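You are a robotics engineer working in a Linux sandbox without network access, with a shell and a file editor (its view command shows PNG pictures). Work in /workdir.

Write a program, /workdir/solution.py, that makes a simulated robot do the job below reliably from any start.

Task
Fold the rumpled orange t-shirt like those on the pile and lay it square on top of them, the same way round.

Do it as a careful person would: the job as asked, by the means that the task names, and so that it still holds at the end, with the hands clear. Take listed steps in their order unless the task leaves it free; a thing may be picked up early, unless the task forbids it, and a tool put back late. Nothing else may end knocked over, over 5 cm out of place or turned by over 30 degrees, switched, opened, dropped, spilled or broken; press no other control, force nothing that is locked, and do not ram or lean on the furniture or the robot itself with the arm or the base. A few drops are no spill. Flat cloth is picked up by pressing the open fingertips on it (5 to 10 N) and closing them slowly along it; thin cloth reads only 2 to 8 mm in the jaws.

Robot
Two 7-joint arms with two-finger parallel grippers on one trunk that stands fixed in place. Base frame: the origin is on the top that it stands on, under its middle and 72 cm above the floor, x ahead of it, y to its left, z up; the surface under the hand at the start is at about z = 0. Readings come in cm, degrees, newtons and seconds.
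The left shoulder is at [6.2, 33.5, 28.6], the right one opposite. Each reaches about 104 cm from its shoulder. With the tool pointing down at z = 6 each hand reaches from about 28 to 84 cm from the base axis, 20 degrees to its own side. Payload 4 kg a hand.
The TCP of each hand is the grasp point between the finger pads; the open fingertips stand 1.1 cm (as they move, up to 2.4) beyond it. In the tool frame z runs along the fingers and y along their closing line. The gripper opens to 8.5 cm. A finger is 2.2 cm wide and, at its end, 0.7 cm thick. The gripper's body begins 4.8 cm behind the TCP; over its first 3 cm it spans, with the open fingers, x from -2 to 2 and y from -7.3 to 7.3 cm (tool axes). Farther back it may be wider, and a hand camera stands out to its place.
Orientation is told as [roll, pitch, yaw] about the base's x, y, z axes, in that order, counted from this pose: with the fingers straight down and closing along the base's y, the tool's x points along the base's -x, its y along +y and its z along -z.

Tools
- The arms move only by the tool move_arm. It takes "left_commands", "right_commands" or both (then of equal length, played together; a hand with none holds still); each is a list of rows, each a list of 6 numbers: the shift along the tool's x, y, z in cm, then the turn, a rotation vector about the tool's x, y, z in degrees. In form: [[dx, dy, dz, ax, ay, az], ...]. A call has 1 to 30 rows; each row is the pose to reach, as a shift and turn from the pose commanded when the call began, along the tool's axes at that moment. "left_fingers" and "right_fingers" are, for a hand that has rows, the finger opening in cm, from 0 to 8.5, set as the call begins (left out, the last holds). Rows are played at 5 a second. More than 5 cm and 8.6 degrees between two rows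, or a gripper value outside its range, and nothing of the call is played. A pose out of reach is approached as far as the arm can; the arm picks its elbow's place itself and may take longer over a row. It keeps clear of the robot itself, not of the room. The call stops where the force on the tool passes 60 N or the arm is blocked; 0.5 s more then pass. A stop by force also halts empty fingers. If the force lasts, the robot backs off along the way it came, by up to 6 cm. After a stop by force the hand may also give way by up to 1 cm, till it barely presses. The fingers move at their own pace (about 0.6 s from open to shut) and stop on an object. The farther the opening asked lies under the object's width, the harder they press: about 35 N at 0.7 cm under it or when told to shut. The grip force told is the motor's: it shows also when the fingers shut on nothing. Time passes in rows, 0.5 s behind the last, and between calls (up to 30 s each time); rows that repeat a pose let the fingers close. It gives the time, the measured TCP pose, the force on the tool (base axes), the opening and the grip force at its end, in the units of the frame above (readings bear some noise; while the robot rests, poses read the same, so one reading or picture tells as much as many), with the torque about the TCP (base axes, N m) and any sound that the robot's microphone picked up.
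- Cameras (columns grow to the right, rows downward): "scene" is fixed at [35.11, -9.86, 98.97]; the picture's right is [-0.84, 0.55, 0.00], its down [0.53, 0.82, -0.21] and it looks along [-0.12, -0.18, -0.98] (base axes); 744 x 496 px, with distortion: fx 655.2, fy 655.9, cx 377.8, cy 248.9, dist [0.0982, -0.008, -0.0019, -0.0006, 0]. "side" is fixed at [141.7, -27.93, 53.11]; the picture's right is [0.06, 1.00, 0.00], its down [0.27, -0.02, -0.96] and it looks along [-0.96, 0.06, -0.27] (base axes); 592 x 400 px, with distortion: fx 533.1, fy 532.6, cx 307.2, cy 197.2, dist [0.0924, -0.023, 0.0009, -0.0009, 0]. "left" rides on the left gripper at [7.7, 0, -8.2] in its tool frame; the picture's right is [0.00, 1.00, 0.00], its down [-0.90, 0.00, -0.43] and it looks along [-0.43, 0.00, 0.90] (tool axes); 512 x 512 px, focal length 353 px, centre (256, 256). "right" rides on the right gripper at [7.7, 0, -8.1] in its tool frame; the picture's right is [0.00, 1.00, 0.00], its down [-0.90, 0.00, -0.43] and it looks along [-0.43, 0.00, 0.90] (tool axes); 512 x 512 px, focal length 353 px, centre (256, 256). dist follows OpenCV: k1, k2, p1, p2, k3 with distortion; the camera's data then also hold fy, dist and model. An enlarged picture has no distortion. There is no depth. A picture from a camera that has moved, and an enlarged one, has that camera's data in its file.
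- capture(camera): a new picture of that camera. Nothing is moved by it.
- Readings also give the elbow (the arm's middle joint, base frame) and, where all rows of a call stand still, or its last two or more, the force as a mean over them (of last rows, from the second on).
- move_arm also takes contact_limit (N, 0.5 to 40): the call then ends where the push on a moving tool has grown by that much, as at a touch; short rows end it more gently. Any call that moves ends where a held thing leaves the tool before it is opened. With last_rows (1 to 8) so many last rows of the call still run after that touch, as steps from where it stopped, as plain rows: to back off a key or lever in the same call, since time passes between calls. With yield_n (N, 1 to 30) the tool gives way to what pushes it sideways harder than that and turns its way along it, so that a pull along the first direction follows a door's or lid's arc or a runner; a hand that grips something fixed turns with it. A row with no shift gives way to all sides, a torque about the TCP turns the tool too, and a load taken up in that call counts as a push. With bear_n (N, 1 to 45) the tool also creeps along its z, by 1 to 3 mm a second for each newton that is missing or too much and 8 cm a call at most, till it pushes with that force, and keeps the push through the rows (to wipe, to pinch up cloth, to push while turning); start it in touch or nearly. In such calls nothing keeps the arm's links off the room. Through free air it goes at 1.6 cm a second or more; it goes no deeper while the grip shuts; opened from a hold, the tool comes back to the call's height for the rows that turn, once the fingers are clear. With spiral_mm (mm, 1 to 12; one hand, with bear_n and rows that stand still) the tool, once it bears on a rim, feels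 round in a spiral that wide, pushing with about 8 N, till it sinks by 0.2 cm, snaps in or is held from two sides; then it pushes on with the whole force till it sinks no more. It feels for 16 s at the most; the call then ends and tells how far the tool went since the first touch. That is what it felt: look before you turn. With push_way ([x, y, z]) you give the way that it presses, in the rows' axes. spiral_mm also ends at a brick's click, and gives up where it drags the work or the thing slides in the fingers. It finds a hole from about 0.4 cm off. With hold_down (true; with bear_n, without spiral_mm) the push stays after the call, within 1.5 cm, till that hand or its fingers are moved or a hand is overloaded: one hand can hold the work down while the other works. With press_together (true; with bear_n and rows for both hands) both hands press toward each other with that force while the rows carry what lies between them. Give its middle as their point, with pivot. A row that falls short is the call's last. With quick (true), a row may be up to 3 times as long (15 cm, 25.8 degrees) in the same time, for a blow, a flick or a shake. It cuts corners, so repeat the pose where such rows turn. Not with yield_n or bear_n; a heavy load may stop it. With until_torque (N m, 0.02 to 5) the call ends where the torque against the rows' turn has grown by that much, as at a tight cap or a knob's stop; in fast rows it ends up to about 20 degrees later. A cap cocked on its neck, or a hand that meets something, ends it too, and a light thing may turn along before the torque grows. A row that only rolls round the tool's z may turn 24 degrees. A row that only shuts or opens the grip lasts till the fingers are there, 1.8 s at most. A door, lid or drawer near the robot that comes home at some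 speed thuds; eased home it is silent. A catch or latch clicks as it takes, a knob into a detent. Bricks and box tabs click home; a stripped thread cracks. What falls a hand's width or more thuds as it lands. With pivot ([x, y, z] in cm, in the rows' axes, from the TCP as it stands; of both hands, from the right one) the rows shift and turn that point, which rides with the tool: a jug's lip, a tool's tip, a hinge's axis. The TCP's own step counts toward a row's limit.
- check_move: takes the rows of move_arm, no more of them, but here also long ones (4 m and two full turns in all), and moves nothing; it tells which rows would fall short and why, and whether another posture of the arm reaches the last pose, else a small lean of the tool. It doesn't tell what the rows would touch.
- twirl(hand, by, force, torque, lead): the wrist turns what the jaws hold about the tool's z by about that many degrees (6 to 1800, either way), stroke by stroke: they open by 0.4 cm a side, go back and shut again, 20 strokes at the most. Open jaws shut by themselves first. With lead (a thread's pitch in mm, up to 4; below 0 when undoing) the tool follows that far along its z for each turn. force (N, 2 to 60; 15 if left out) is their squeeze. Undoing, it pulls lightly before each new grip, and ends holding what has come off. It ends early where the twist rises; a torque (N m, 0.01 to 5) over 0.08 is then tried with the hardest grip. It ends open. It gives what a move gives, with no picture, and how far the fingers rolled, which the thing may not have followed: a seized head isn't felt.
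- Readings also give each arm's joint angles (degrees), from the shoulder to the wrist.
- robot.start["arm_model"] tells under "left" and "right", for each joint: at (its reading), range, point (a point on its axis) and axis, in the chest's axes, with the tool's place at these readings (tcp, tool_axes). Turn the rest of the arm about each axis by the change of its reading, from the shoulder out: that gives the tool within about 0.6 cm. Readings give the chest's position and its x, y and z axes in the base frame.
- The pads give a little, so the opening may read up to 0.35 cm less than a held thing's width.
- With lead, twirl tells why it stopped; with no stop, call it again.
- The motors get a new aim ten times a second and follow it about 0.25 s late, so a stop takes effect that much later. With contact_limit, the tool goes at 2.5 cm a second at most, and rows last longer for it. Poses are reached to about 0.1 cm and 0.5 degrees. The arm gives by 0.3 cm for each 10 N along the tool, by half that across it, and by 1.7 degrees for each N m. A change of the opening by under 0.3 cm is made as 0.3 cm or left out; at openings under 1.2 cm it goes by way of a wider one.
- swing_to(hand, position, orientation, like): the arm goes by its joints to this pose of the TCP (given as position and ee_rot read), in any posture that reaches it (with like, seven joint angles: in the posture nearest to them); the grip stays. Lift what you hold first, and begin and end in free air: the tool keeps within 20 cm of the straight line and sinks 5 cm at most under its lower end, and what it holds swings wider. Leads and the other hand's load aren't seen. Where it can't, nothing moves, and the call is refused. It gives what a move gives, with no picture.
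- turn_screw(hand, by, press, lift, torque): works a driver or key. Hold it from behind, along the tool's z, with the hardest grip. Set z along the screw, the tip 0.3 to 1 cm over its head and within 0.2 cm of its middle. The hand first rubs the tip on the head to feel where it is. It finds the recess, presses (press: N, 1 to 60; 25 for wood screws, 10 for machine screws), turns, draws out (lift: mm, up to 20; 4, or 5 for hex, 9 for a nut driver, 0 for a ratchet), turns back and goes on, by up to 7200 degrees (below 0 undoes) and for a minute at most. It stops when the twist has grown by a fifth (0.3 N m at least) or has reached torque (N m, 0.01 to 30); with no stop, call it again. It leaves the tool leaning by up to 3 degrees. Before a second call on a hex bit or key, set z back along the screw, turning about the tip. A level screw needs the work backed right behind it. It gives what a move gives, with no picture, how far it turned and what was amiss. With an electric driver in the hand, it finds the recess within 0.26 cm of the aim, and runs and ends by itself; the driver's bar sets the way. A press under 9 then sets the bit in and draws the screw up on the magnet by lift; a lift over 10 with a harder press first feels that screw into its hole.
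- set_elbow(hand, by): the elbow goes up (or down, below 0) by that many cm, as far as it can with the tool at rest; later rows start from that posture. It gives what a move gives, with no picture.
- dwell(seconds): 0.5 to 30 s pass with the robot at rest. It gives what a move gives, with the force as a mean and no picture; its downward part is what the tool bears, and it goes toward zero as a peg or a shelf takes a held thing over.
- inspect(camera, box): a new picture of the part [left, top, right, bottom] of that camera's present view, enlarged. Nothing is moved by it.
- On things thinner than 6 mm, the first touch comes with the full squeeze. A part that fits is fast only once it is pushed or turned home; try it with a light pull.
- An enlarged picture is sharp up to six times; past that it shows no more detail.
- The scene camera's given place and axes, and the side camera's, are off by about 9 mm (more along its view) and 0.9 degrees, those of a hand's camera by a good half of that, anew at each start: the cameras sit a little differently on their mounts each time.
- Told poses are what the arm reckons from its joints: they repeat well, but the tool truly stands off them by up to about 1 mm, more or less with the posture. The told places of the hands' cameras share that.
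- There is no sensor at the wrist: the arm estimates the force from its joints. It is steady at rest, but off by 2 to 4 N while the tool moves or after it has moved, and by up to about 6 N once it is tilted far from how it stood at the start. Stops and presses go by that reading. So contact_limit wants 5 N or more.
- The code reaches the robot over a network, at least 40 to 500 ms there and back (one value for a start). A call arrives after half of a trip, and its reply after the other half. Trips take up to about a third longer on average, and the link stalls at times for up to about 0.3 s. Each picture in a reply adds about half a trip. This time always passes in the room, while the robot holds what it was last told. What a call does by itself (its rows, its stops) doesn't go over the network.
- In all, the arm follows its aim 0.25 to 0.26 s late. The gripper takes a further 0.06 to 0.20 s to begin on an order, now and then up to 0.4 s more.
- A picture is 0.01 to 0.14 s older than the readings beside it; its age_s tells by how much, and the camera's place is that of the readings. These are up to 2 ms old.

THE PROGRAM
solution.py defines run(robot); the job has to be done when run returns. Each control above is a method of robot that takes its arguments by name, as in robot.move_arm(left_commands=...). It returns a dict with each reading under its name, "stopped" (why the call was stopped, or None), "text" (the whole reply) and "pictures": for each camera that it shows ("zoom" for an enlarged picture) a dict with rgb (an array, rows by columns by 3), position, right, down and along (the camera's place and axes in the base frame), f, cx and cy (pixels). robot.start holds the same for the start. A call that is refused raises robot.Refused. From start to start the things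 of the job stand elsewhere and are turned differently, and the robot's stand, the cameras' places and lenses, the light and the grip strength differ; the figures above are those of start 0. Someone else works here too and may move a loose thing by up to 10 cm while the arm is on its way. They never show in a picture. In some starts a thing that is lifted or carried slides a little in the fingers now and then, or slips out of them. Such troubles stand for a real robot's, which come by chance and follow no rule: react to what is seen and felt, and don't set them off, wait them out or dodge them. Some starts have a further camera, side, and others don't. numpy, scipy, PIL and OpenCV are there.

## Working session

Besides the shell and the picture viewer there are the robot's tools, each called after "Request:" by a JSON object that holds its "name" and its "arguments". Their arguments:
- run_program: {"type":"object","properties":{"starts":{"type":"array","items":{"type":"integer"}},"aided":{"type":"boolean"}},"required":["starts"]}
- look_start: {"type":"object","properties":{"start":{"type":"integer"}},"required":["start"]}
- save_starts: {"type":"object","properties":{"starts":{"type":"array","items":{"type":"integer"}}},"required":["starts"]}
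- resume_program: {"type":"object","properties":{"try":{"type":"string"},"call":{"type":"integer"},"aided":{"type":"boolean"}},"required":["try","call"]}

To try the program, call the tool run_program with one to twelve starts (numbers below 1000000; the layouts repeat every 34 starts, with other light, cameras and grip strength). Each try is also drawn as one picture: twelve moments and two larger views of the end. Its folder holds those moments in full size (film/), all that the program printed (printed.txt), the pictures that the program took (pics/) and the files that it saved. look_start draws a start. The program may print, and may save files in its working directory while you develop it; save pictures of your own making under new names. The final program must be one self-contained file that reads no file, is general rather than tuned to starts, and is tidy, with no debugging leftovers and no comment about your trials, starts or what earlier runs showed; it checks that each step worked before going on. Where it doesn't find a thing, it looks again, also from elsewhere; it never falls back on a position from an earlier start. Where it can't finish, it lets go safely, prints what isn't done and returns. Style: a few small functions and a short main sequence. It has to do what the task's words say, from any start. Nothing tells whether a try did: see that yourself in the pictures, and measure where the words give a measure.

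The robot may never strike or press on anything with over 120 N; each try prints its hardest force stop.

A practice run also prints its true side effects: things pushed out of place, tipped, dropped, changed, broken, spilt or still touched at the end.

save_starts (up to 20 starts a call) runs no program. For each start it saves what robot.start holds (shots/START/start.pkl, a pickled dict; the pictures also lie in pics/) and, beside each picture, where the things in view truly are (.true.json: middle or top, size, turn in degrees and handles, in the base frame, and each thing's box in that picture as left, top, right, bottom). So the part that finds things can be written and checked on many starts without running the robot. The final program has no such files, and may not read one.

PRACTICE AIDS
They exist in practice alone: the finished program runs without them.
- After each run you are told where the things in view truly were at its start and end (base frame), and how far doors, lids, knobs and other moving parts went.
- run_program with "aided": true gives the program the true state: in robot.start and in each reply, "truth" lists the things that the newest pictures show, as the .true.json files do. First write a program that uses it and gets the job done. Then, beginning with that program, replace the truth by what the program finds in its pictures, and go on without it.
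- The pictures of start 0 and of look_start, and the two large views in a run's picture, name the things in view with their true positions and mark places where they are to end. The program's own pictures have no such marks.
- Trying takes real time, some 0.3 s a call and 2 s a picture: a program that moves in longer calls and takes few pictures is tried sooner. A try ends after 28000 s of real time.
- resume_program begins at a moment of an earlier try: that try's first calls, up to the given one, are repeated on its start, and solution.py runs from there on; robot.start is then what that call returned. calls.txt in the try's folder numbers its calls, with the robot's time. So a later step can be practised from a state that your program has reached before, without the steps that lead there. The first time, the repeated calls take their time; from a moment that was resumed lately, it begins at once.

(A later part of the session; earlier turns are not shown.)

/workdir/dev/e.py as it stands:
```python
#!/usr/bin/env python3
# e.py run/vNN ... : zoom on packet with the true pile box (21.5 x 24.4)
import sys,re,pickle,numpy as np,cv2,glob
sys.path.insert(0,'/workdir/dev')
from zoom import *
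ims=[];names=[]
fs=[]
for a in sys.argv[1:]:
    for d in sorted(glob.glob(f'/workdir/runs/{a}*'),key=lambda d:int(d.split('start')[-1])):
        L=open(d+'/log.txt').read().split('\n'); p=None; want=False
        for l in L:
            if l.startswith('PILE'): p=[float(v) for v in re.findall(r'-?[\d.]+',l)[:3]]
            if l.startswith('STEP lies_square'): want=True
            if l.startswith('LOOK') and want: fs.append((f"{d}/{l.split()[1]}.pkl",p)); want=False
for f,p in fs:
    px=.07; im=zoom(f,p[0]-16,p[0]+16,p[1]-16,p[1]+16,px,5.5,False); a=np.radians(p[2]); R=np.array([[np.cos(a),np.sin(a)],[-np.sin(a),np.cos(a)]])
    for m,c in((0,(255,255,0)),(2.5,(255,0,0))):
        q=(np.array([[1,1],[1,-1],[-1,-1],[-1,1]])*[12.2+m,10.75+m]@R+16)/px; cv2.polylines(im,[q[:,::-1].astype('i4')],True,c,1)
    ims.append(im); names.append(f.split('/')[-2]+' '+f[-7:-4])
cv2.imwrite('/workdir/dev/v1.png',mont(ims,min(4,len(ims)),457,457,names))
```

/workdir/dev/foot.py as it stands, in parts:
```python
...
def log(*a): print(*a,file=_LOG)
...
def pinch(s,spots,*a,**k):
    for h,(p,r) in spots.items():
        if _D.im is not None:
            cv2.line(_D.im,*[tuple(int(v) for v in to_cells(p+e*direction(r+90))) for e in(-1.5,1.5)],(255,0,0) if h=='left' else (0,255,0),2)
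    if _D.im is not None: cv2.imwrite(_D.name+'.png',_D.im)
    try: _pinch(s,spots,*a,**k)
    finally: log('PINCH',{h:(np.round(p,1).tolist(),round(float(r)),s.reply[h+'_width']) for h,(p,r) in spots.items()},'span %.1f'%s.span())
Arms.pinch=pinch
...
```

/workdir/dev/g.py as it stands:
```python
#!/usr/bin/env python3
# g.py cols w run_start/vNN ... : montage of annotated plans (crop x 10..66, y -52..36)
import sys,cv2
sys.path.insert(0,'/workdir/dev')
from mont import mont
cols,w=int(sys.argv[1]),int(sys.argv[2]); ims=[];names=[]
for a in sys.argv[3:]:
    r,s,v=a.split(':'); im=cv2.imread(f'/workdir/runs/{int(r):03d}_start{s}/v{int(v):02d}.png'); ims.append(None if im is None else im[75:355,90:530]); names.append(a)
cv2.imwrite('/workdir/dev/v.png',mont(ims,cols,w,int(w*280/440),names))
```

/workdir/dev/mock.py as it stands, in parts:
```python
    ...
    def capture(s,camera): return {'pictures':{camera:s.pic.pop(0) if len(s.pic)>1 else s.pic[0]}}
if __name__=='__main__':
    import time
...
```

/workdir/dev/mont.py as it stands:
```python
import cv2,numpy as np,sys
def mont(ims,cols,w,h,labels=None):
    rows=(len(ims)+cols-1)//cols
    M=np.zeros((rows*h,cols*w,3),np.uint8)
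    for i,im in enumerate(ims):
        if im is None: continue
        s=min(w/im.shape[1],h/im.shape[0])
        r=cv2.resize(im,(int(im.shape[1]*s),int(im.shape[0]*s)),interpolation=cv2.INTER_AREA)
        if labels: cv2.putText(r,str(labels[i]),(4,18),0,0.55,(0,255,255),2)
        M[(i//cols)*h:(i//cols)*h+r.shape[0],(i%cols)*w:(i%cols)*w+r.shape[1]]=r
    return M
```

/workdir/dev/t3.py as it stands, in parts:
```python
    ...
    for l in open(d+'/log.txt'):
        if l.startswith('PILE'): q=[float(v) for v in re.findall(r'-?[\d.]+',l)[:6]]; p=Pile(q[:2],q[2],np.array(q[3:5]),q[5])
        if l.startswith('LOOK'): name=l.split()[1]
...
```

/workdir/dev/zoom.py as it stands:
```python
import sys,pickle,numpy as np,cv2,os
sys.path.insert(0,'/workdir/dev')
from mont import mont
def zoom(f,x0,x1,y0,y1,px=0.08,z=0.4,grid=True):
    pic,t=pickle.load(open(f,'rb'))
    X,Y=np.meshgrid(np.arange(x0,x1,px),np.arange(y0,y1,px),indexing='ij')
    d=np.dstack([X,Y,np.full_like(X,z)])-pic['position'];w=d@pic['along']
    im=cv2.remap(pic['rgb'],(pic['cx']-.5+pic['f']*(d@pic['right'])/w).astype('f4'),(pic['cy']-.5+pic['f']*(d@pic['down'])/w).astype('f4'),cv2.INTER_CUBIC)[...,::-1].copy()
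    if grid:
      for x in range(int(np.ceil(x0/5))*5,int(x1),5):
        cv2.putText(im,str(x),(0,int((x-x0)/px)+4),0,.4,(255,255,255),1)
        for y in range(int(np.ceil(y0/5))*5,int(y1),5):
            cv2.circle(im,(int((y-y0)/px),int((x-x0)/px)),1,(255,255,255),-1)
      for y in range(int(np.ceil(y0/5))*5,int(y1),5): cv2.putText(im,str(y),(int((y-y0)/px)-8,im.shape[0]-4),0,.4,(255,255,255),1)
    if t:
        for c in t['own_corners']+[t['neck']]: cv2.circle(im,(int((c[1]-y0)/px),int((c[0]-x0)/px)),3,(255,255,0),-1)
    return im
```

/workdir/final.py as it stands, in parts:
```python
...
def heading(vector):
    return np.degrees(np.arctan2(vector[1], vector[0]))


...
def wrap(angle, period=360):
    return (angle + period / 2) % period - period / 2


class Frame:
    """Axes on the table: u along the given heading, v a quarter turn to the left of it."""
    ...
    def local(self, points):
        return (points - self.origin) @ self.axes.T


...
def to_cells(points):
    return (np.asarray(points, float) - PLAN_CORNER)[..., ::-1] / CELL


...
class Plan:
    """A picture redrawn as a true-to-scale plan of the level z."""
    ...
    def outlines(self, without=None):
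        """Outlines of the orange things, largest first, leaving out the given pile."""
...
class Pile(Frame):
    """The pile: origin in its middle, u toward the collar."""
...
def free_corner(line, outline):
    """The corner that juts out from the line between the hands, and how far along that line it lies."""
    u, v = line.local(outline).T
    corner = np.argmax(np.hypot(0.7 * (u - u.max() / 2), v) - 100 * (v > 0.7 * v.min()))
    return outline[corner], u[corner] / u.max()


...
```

View /workdir/dev/v.png

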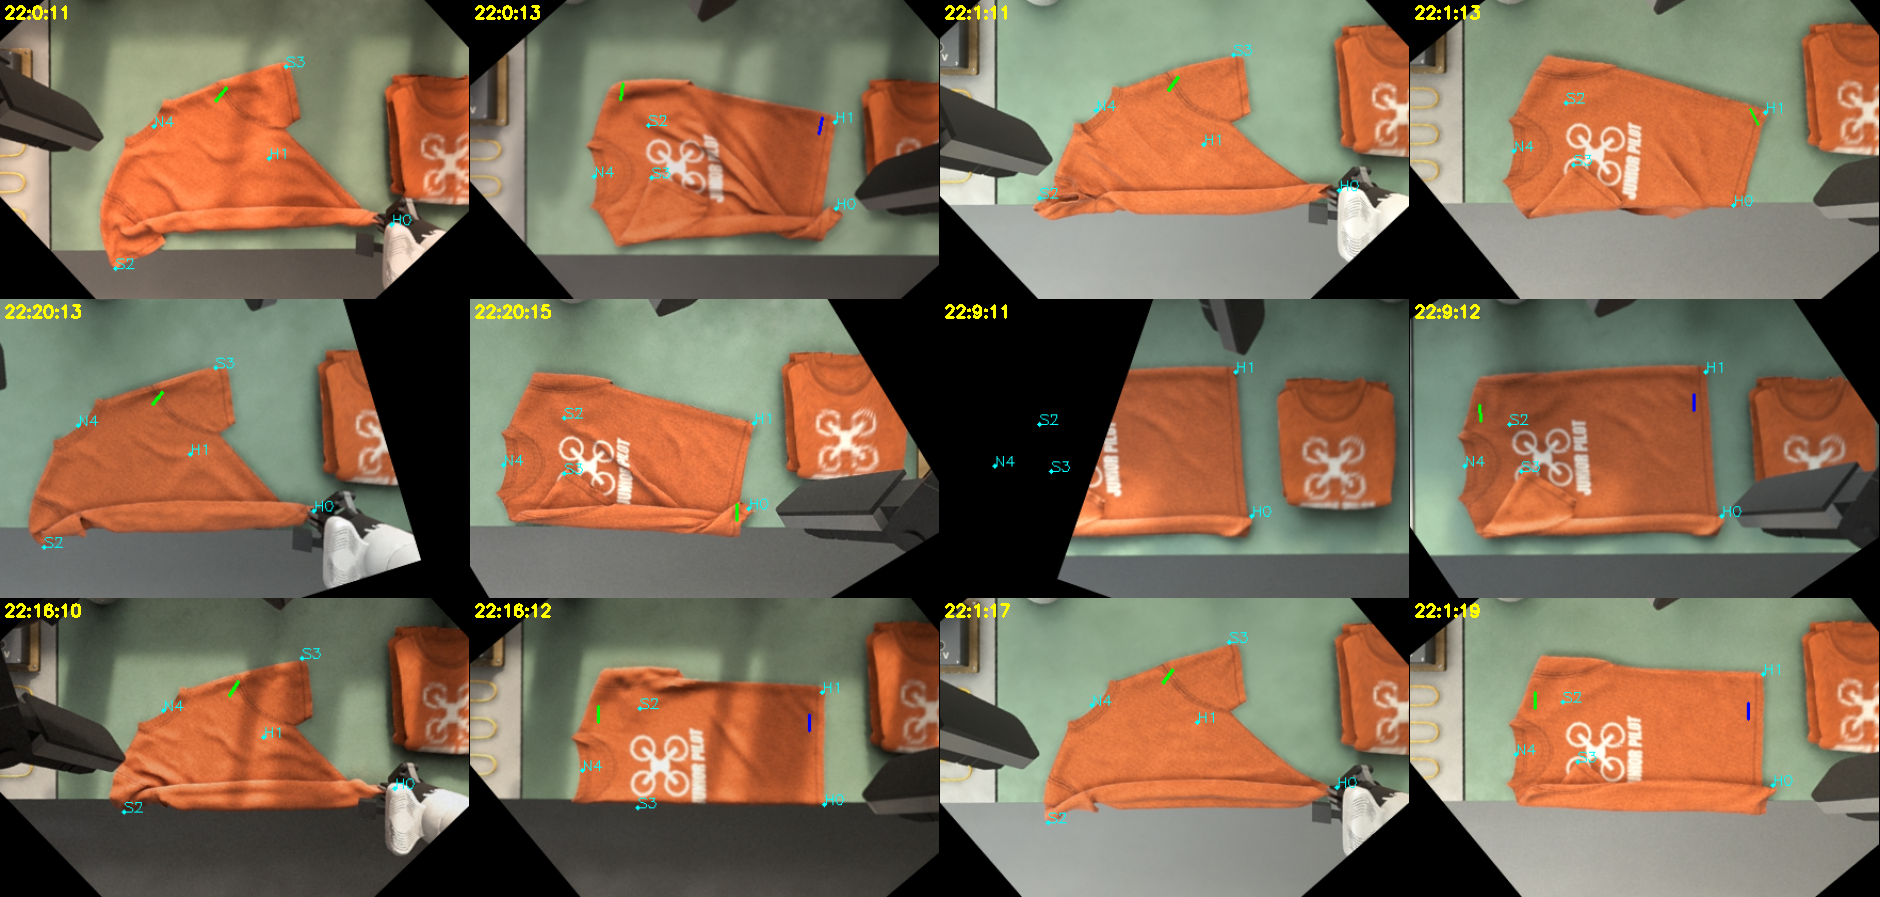

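```bash
cd /workdir && python3 dev/g.py 4 470 22:5:7 22:5:8 22:5:9 22:5:10 22:5:11 22:5:12 22:5:13 22:5:14 22:5:15 22:5:16 22:5:17 22:5:18 22:5:19 22:20:9 22:20:10 22:20:11; grep -n LOOK runs/022_start5/log.txt | cut -c1-50 | tail -16
```

```text
16:LOOK v04 call 11 left [31.8 26.9] 58 ([[32.2, -
19:LOOK v05 call 13 left [31.8 26.9] 58 ([[32.2, -
23:LOOK v06 call 15 left [37.  -7.2] 58 ([[32.2, -
36:LOOK v07 call 25 left [34.9 -3.7] 44 ([[38.5, -
65:LOOK v08 call 40 right [33. -7.] 58 ([[28.8, -4
79:LOOK v09 call 51 right [34.9 -7.8] 44 ([[35.0, 
105:LOOK v10 call 65 right [ 33.  -13.6] 58 ([[50.
119:LOOK v11 call 76 right [35.4 -7.7] 44 ([[34.0,
148:LOOK v12 call 91 right [ 33.  -11.9] 58 ([[33.
162:LOOK v13 call 102 left [34.9 -3.6] 44 ([[37.4,
185:LOOK v14 call 115 right [ 33.  -10.8] 58 ([[50
198:LOOK v15 call 121 left [31.9 27.3] 58 ([[49.7,
202:LOOK v16 call 123 left [37.  -7.2] 58 ([[49.7,
215:LOOK v17 call 133 left [35.4 -3.6] 44 ([[33.7,
241:LOOK v18 call 147 right [ 33.  -10.8] 58 ([[50
255:LOOK v19 call 158 right [35.  -7.7] 44 ([[29.5
```

View /workdir/dev/v.png

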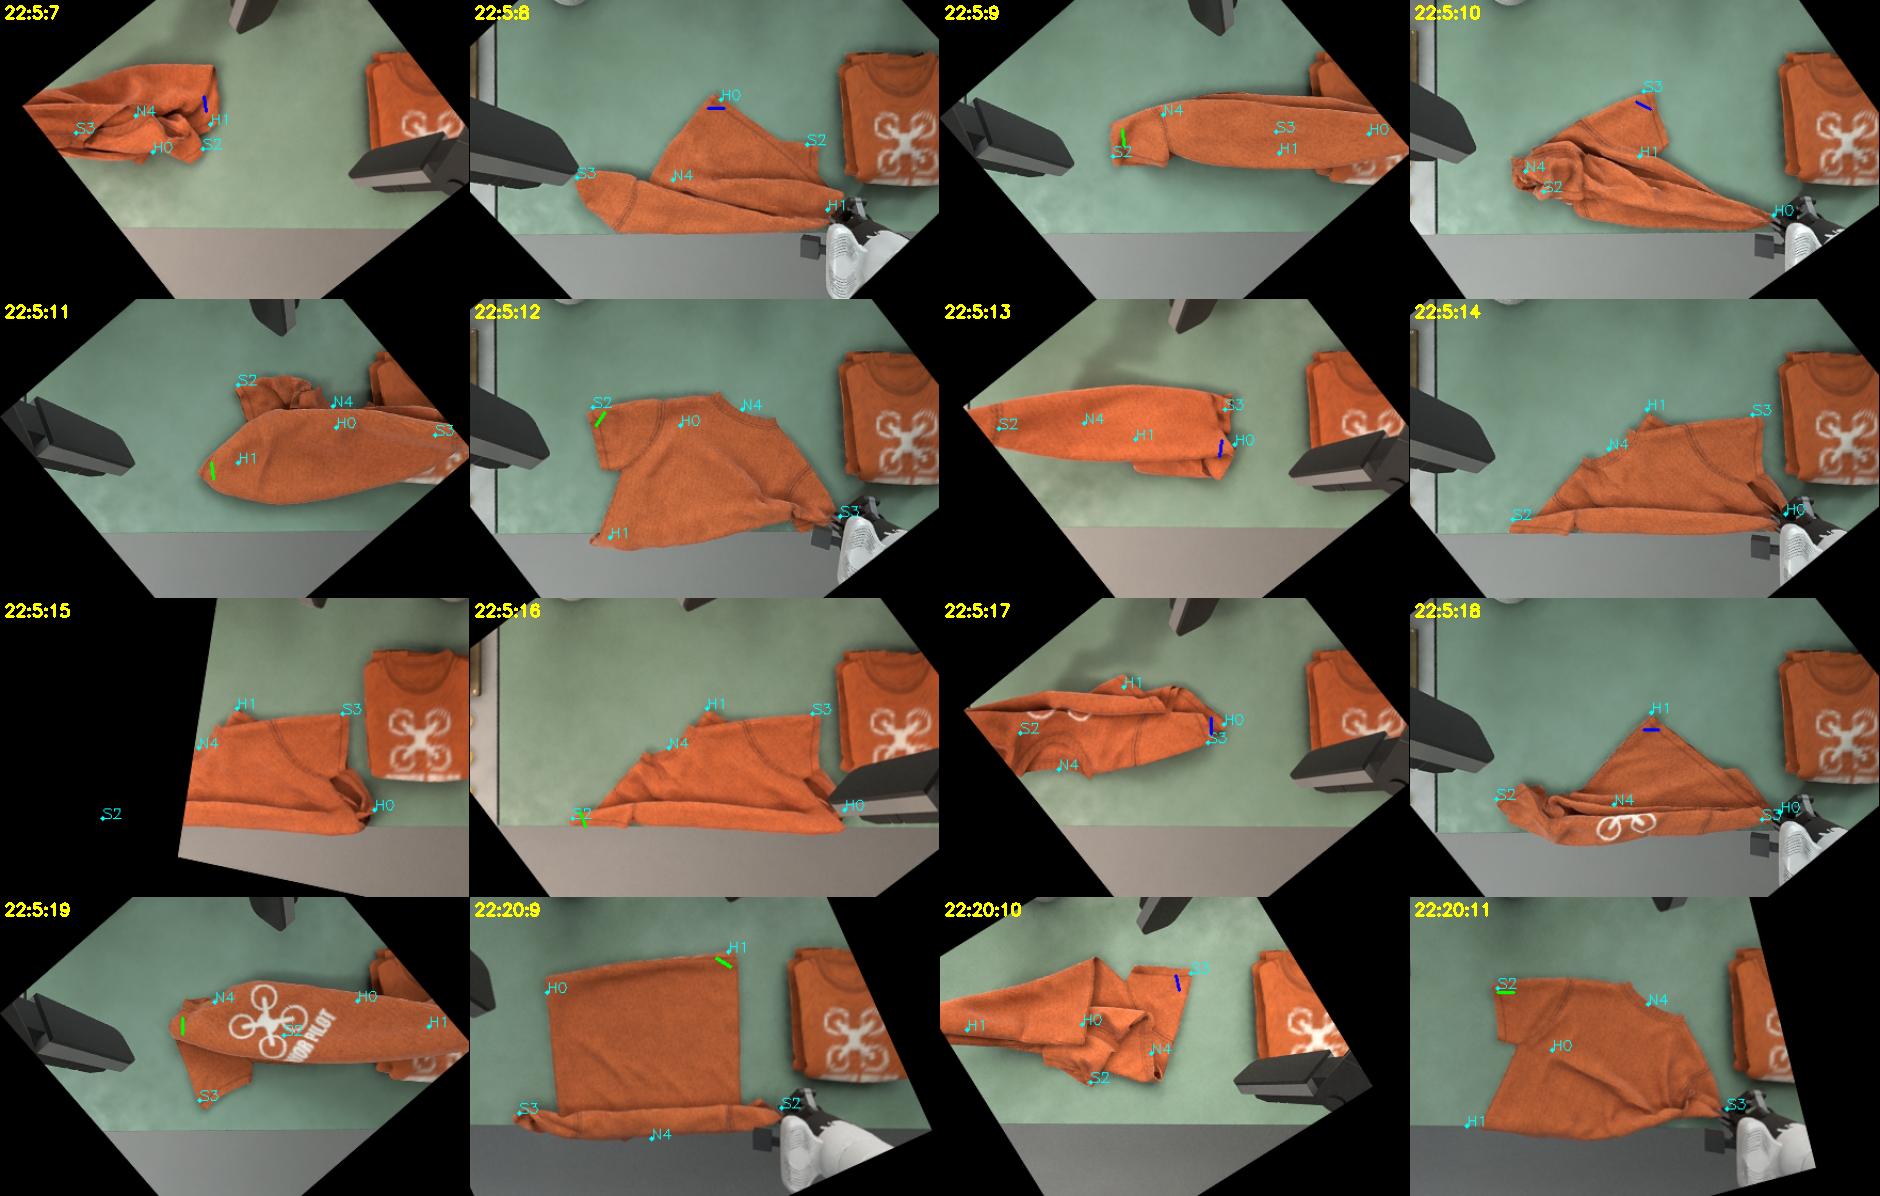

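```bash
cd /workdir && cat dev/t1.py; cat dev/mock2.py; ls runs | tail -22
```

```text
import sys,pickle,re,glob; sys.path.insert(0,'/workdir')
from final import *
for d,v,span in [(0,9,45),(0,11,62),(0,13,57),(1,9,47),(1,11,53),(5,8,47),(5,10,60),(5,12,48.5),(9,8,42.6),(9,10,55.5),(16,8,50),(20,9,56.6)]:
    pic,t=pickle.load(open(f'/workdir/runs/019_start{d}/v{v:02d}.pkl','rb'))
    e,py={0:(58,32),1:(48,32),5:(53,27),9:(58,22),16:(48,32),20:(53,17)}[d]
    pile=Pile([e-21,py+.3],180,np.array([23.2,21]),4)
    o=Plan(pic).outlines(without=pile)[0]
    line=Frame([min(e,53),py-12.5],-90)
    tip,al=free_corner(line,o)
    c=np.array(t['own_corners']+[t['neck']])[:,:2]; k=np.argmin(norm(c-tip,axis=1))
    print(d,v,span,tip.round(1),round(al,2),line.local(tip).round(1),'HHSSN'[k]+str(k),norm(c[k]-tip).round(1), shoulder_spot(line,o,tip)[0].round(1))
from mock import *
L=lambda n: pickle.load(open(f'runs/010_start1/{n}.pkl','rb'))[0]
def Mi(n,y0=-8):
    p=dict(L(n)); f=np.array([1,-1,1]); p['rgb']=p['rgb'][:,::-1].copy(); p['position']=np.array(p['position'])*f+[0,2*y0,0]
    p['right']=-np.array(p['right'])*f; p['down']=np.array(p['down'])*f; p['along']=np.array(p['along'])*f; return p
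m=Mock(); m.pic=[L('a_pile')]; arms=Arms(m); b=Bench(arms); print(b.pile.origin,b.edge)
for n,f in(('e_flat',turn_over),('e_flat',tuck_near_side),('f_one',tuck_far_side),('g_two',halve_onto_pile)):
    m.pic=[Mi(n)]; plan,o=b.find_shirt(); s=Spread(plan,o); print(n,{k:np.round(np.array(v,float),1) for k,v in vars(s).items() if k not in('body','axes') and v is not None})
    t=m.t; f(arms,b,s); print(m.t-t,m.p)
m.pic=[Mi('c_tail',-5),Mi('d_diag',-10)]
o=Plan(L('b_heap')).outlines(without=b.pile)[0]
try: spread(arms,b,o); print('ok',m.p)
except Trouble as e: print(e,m.p)
017_start5
017_start9
018_start1
019_start0
019_start1
019_start16
019_start20
019_start5
019_start9
020_start0
020_start1
020_start16
020_start20
020_start5
020_start9
021_start9
022_start0
022_start1
022_start16
022_start20
022_start5
022_start9
```

```bash
cd /workdir && cat > dev/t4.py <<'EOF'
import sys,pickle,re,glob; sys.path.insert(0,'/workdir'); sys.path.insert(0,'/workdir/dev')
from final import *
from mont import mont
np.set_printoptions(precision=1,suppress=True)
def states(runs):
  for r in runs:
    for d in sorted(glob.glob(f'/workdir/runs/{r}_start*')):
        pile=None; left=None; span=0
        for l in open(d+'/log.txt'):
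            if l.startswith('PILE'):
                p=[float(v) for v in re.findall(r'-?[\d.]+',l)]; pile=Pile(p[:2],p[2],np.array(p[3:5]),p[5])
            m=re.match(r'\s+\d+ l \[([^]]*)\]',l)
            if m: left=np.array(m[1].split(),float)
            if l.startswith('TENSION'): t,s=float(l.split()[1]),float(l.split()[3]); span=s-max(t-4,0)/2
            if l.startswith('LOOK') and ' right [' in l and '] 58 ' in l and pile:
                pic,t=pickle.load(open(f'{d}/{l.split()[1]}.pkl','rb'))
                yield d.split('/')[-1].replace('_start',':')+':'+l.split()[1][1:],pic,t,pile,left,span
def cuff_at(outline,tip):
    poly=cv2.approxPolyDP(outline.astype(np.float32),0.8,True)[:,0]
    i=np.argmin(norm(poly-tip,axis=1)); out=[]
    sense=np.sign(cv2.contourArea(poly,True))
    for step in(1,-1):
        a,b,c=(poly[(i+step*k)%len(poly)] for k in range(3))
        out.append((round(float(norm(b-a)),1),round(float(wrap(heading(c-b)-heading(b-a))*sense*step))))
    return poly,out
if __name__=='__main__':
  ims=[];names=[]
  for name,pic,t,pile,left,span in states(sys.argv[1:]):
    plan=Plan(pic); o=plan.outlines(without=pile)
    if not o: continue
    o=o[0]; line=Frame(left,-90); tip,al=free_corner(line,o)
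    c=np.array(t['own_corners']+[t['neck']])[:,:2]; k=np.argmin(norm(c-tip,axis=1)); h=np.argmin(norm(c-left[:2],axis=1))
    poly,f=cuff_at(o,tip)
    print(name,'span %.1f'%span,'left','HHSSN'[h]+str(h),'tip','HHSSN'[k]+str(k),'%.1f'%norm(c[k]-tip),'along %.2f'%al,line.local(tip),f)
    im=plan.rgb[...,::-1].astype('u1').copy(); cv2.polylines(im,[to_cells(poly).astype('i4')],True,(255,255,0),1); cv2.circle(im,tuple(to_cells(tip).astype(int).tolist()),5,(255,0,0),2)
    ims.append(im[75:335,90:500]); names.append(name+' '+'HHSSN'[k])
  cv2.imwrite('/workdir/dev/v.png',mont(ims,6,316,200,names))
EOF
python3 dev/t4.py 019 020 022
```

```text
019:0:09 span 45.0 left S2 tip H0 1.8 along 0.43 [ 22.9 -20.3] [(20.4, -44), (13.7, -52)]
019:0:11 span 61.8 left S2 tip S3 1.5 along 0.75 [ 40.2 -26.9] [(10.4, 57), (23.3, 38)]
019:0:13 span 57.2 left S3 tip S2 1.7 along 0.64 [ 32.8 -26.1] [(7.1, -18), (24.4, 40)]
019:1:09 span 47.1 left H1 tip S2 1.1 along 0.16 [  7.3 -23.1] [(16.8, 45), (10.3, -62)]
019:1:11 span 53.2 left S2 tip H1 0.6 along 0.57 [ 27.5 -24.6] [(20.5, 12), (28.8, -56)]
019:16:08 span 50.2 left H1 tip S2 0.4 along 0.25 [ 12.2 -25. ] [(10.7, 8), (10.4, 65)]
019:20:09 span 56.6 left H1 tip S2 1.3 along 0.31 [ 15.7 -31.1] [(23.9, 42), (1.5, 53)]
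019:5:08 span 47.3 left H1 tip S2 1.5 along 0.07 [  3.3 -18.2] [(14.2, -38), (10.4, 49)]
019:5:10 span 60.5 left S2 tip S3 0.6 along 0.89 [ 40.7 -26.4] [(10.3, 55), (9.5, 10)]
019:5:12 span 48.6 left N4 tip S2 0.6 along 0.38 [ 18.8 -23.7] [(10.0, 58), (12.7, 10)]
019:9:08 span 42.5 left H1 tip H0 0.2 along 0.40 [ 18.9 -23.1] [(15.1, -17), (5.5, -38)]
019:9:10 span 55.5 left H0 tip S3 0.6 along 0.42 [ 22.5 -25.7] [(1.5, 43), (9.1, -27)]
022:0:09 span 49.8 left H1 tip S2 0.9 along 0.23 [ 11.2 -26.4] [(10.9, 9), (10.6, 65)]
022:0:11 span 55.0 left H0 tip S3 0.7 along 0.34 [ 18.1 -30.2] [(2.3, 33), (9.8, 49)]
022:1:09 span 48.4 left H1 tip S2 1.0 along 0.29 [ 14.3 -24.7] [(8.1, 12), (9.7, 59)]
022:1:11 span 55.1 left H0 tip S3 1.2 along 0.29 [ 15.8 -25.1] [(3.5, 25), (8.9, 56)]
022:1:15 span 60.2 left S3 tip S2 0.4 along 0.88 [ 41.4 -26.9] [(10.4, 57), (13.4, 10)]
022:1:17 span 59.2 left H0 tip S3 0.8 along 0.32 [ 16.9 -27. ] [(23.5, 43), (1.7, 61)]
022:16:08 span 46.5 left H1 tip S2 0.2 along 0.21 [  9.7 -19.7] [(10.4, 10), (9.9, 62)]
022:16:10 span 53.6 left H0 tip S3 0.6 along 0.30 [ 15.4 -23.8] [(22.4, 42), (2.3, 54)]
022:20:09 span 50.9 left S2 tip H1 0.4 along 0.16 [  7.8 -29.4] [(21.5, 6), (28.2, -97)]
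022:20:11 span 61.1 left S3 tip S2 0.9 along 0.94 [ 40.6 -23.3] [(9.9, 51), (12.7, 11)]
022:20:13 span 58.5 left H0 tip S3 1.3 along 0.29 [ 15.  -26.7] [(1.9, 34), (9.1, 52)]
022:20:17 span 48.8 left S2 tip S3 0.6 along 0.67 [ 33.8 -27.1] [(10.1, 60), (23.9, 47)]
022:20:19 span 57.2 left H1 tip S2 1.2 along 0.25 [ 11.9 -27.3] [(1.8, 21), (10.7, 67)]
022:5:08 span 43.5 left H1 tip H0 1.5 along 0.44 [ 20.8 -22.5] [(12.0, 12), (14.6, -28)]
022:5:10 span 56.9 left H0 tip S3 1.2 along 0.46 [ 21.9 -22.7] [(12.8, 14), (9.2, 52)]
022:5:12 span 53.4 left S3 tip S2 1.1 along 1.00 [ 44.5 -19.2] [(10.1, 61), (8.5, 9)]
022:5:14 span 51.3 left H0 tip S3 1.7 along 0.02 [  1.2 -18. ] [(17.3, -32), (9.6, -17)]
022:5:18 span 51.3 left S3 tip H1 0.7 along 0.43 [ 21.8 -18. ] [(18.7, -32), (15.1, -25)]
022:9:08 span 43.6 left H1 tip S2 0.0 along 0.12 [  5.7 -21.2] [(12.8, -35), (10.6, -42)]
022:9:10 span 52.6 left H0 tip S3 0.4 along 0.30 [ 15.9 -31.7] [(10.1, 10), (10.5, 61)]
```

View /workdir/dev/v.png

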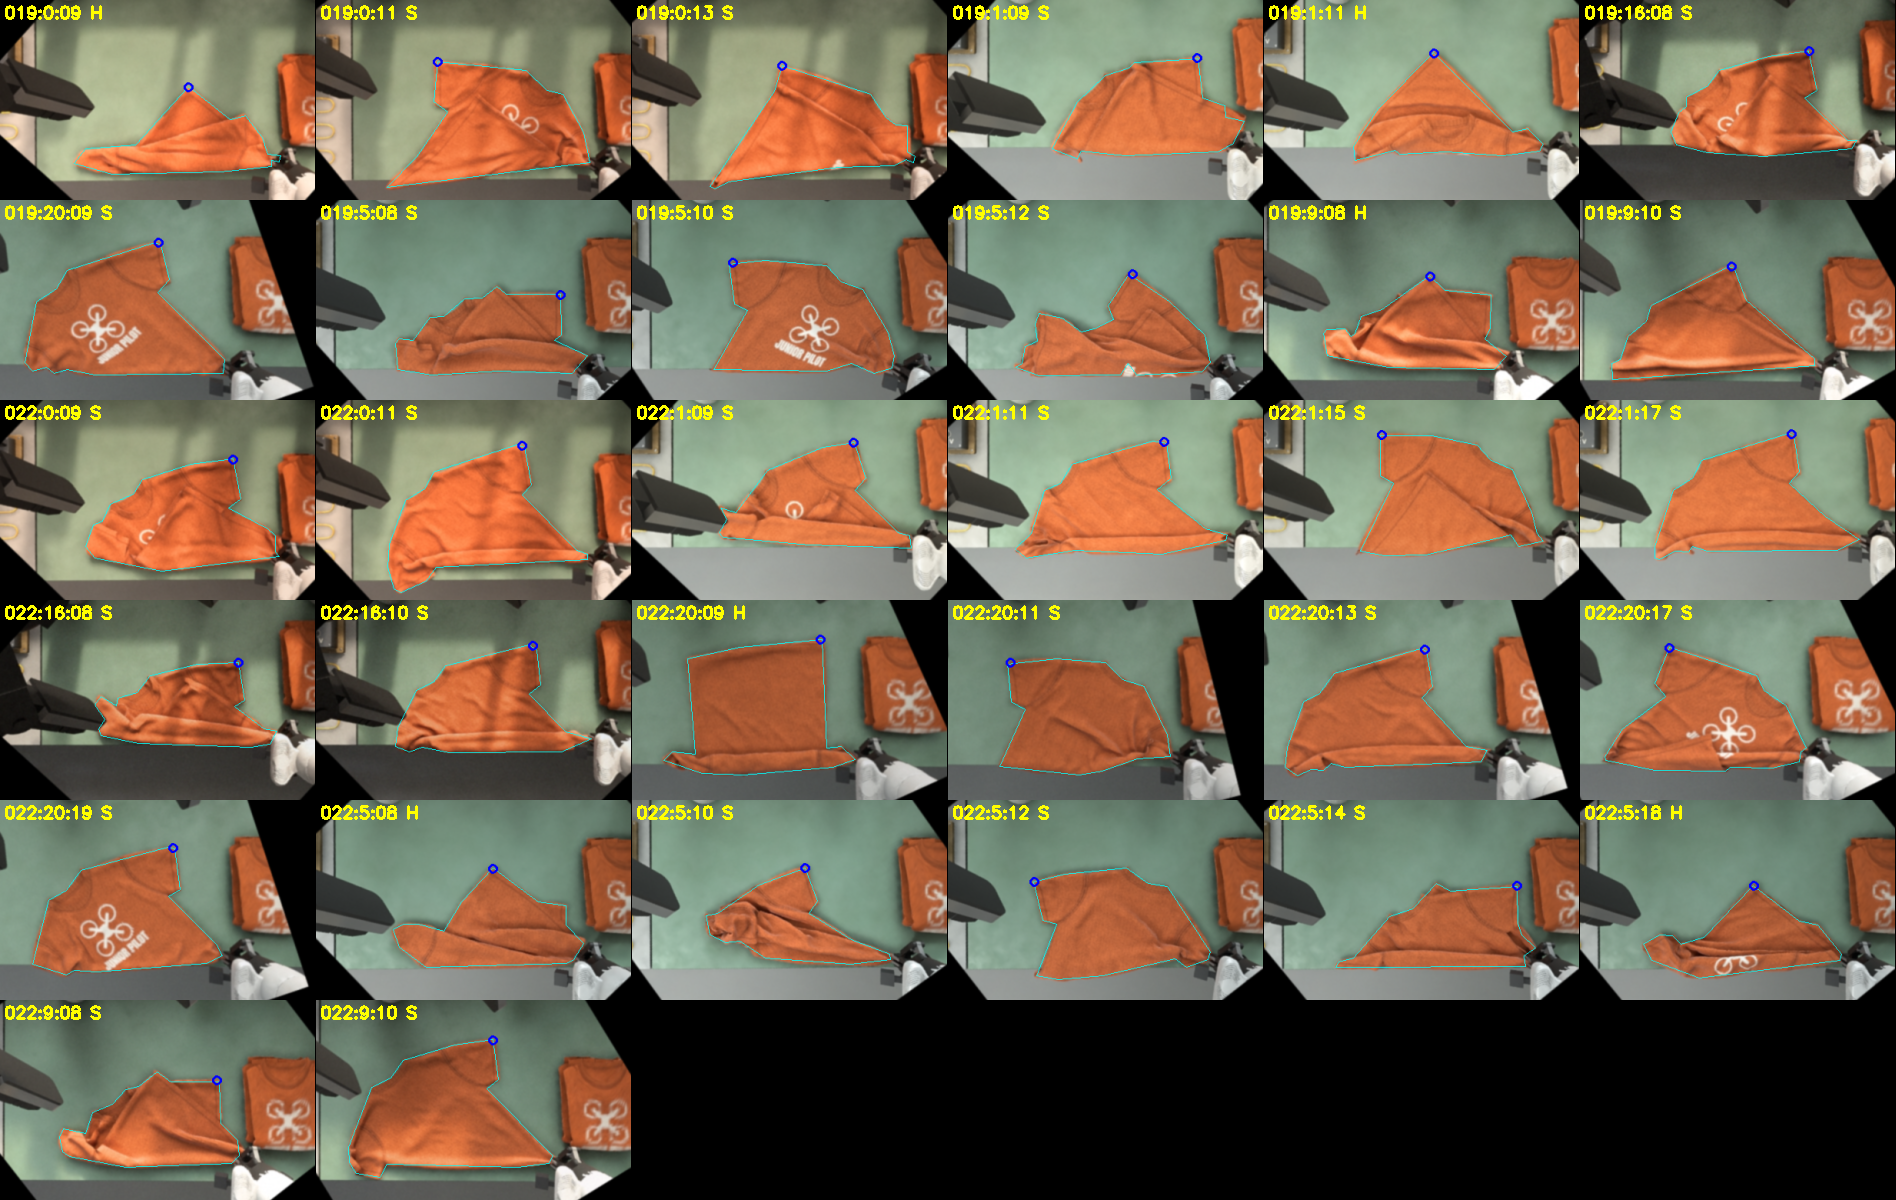

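```bash
cd /workdir && python3 dev/g.py 2 800 22:9:14 22:9:16 22:16:14 22:16:16; python3 dev/e.py 022
```

```text
(no output)
```

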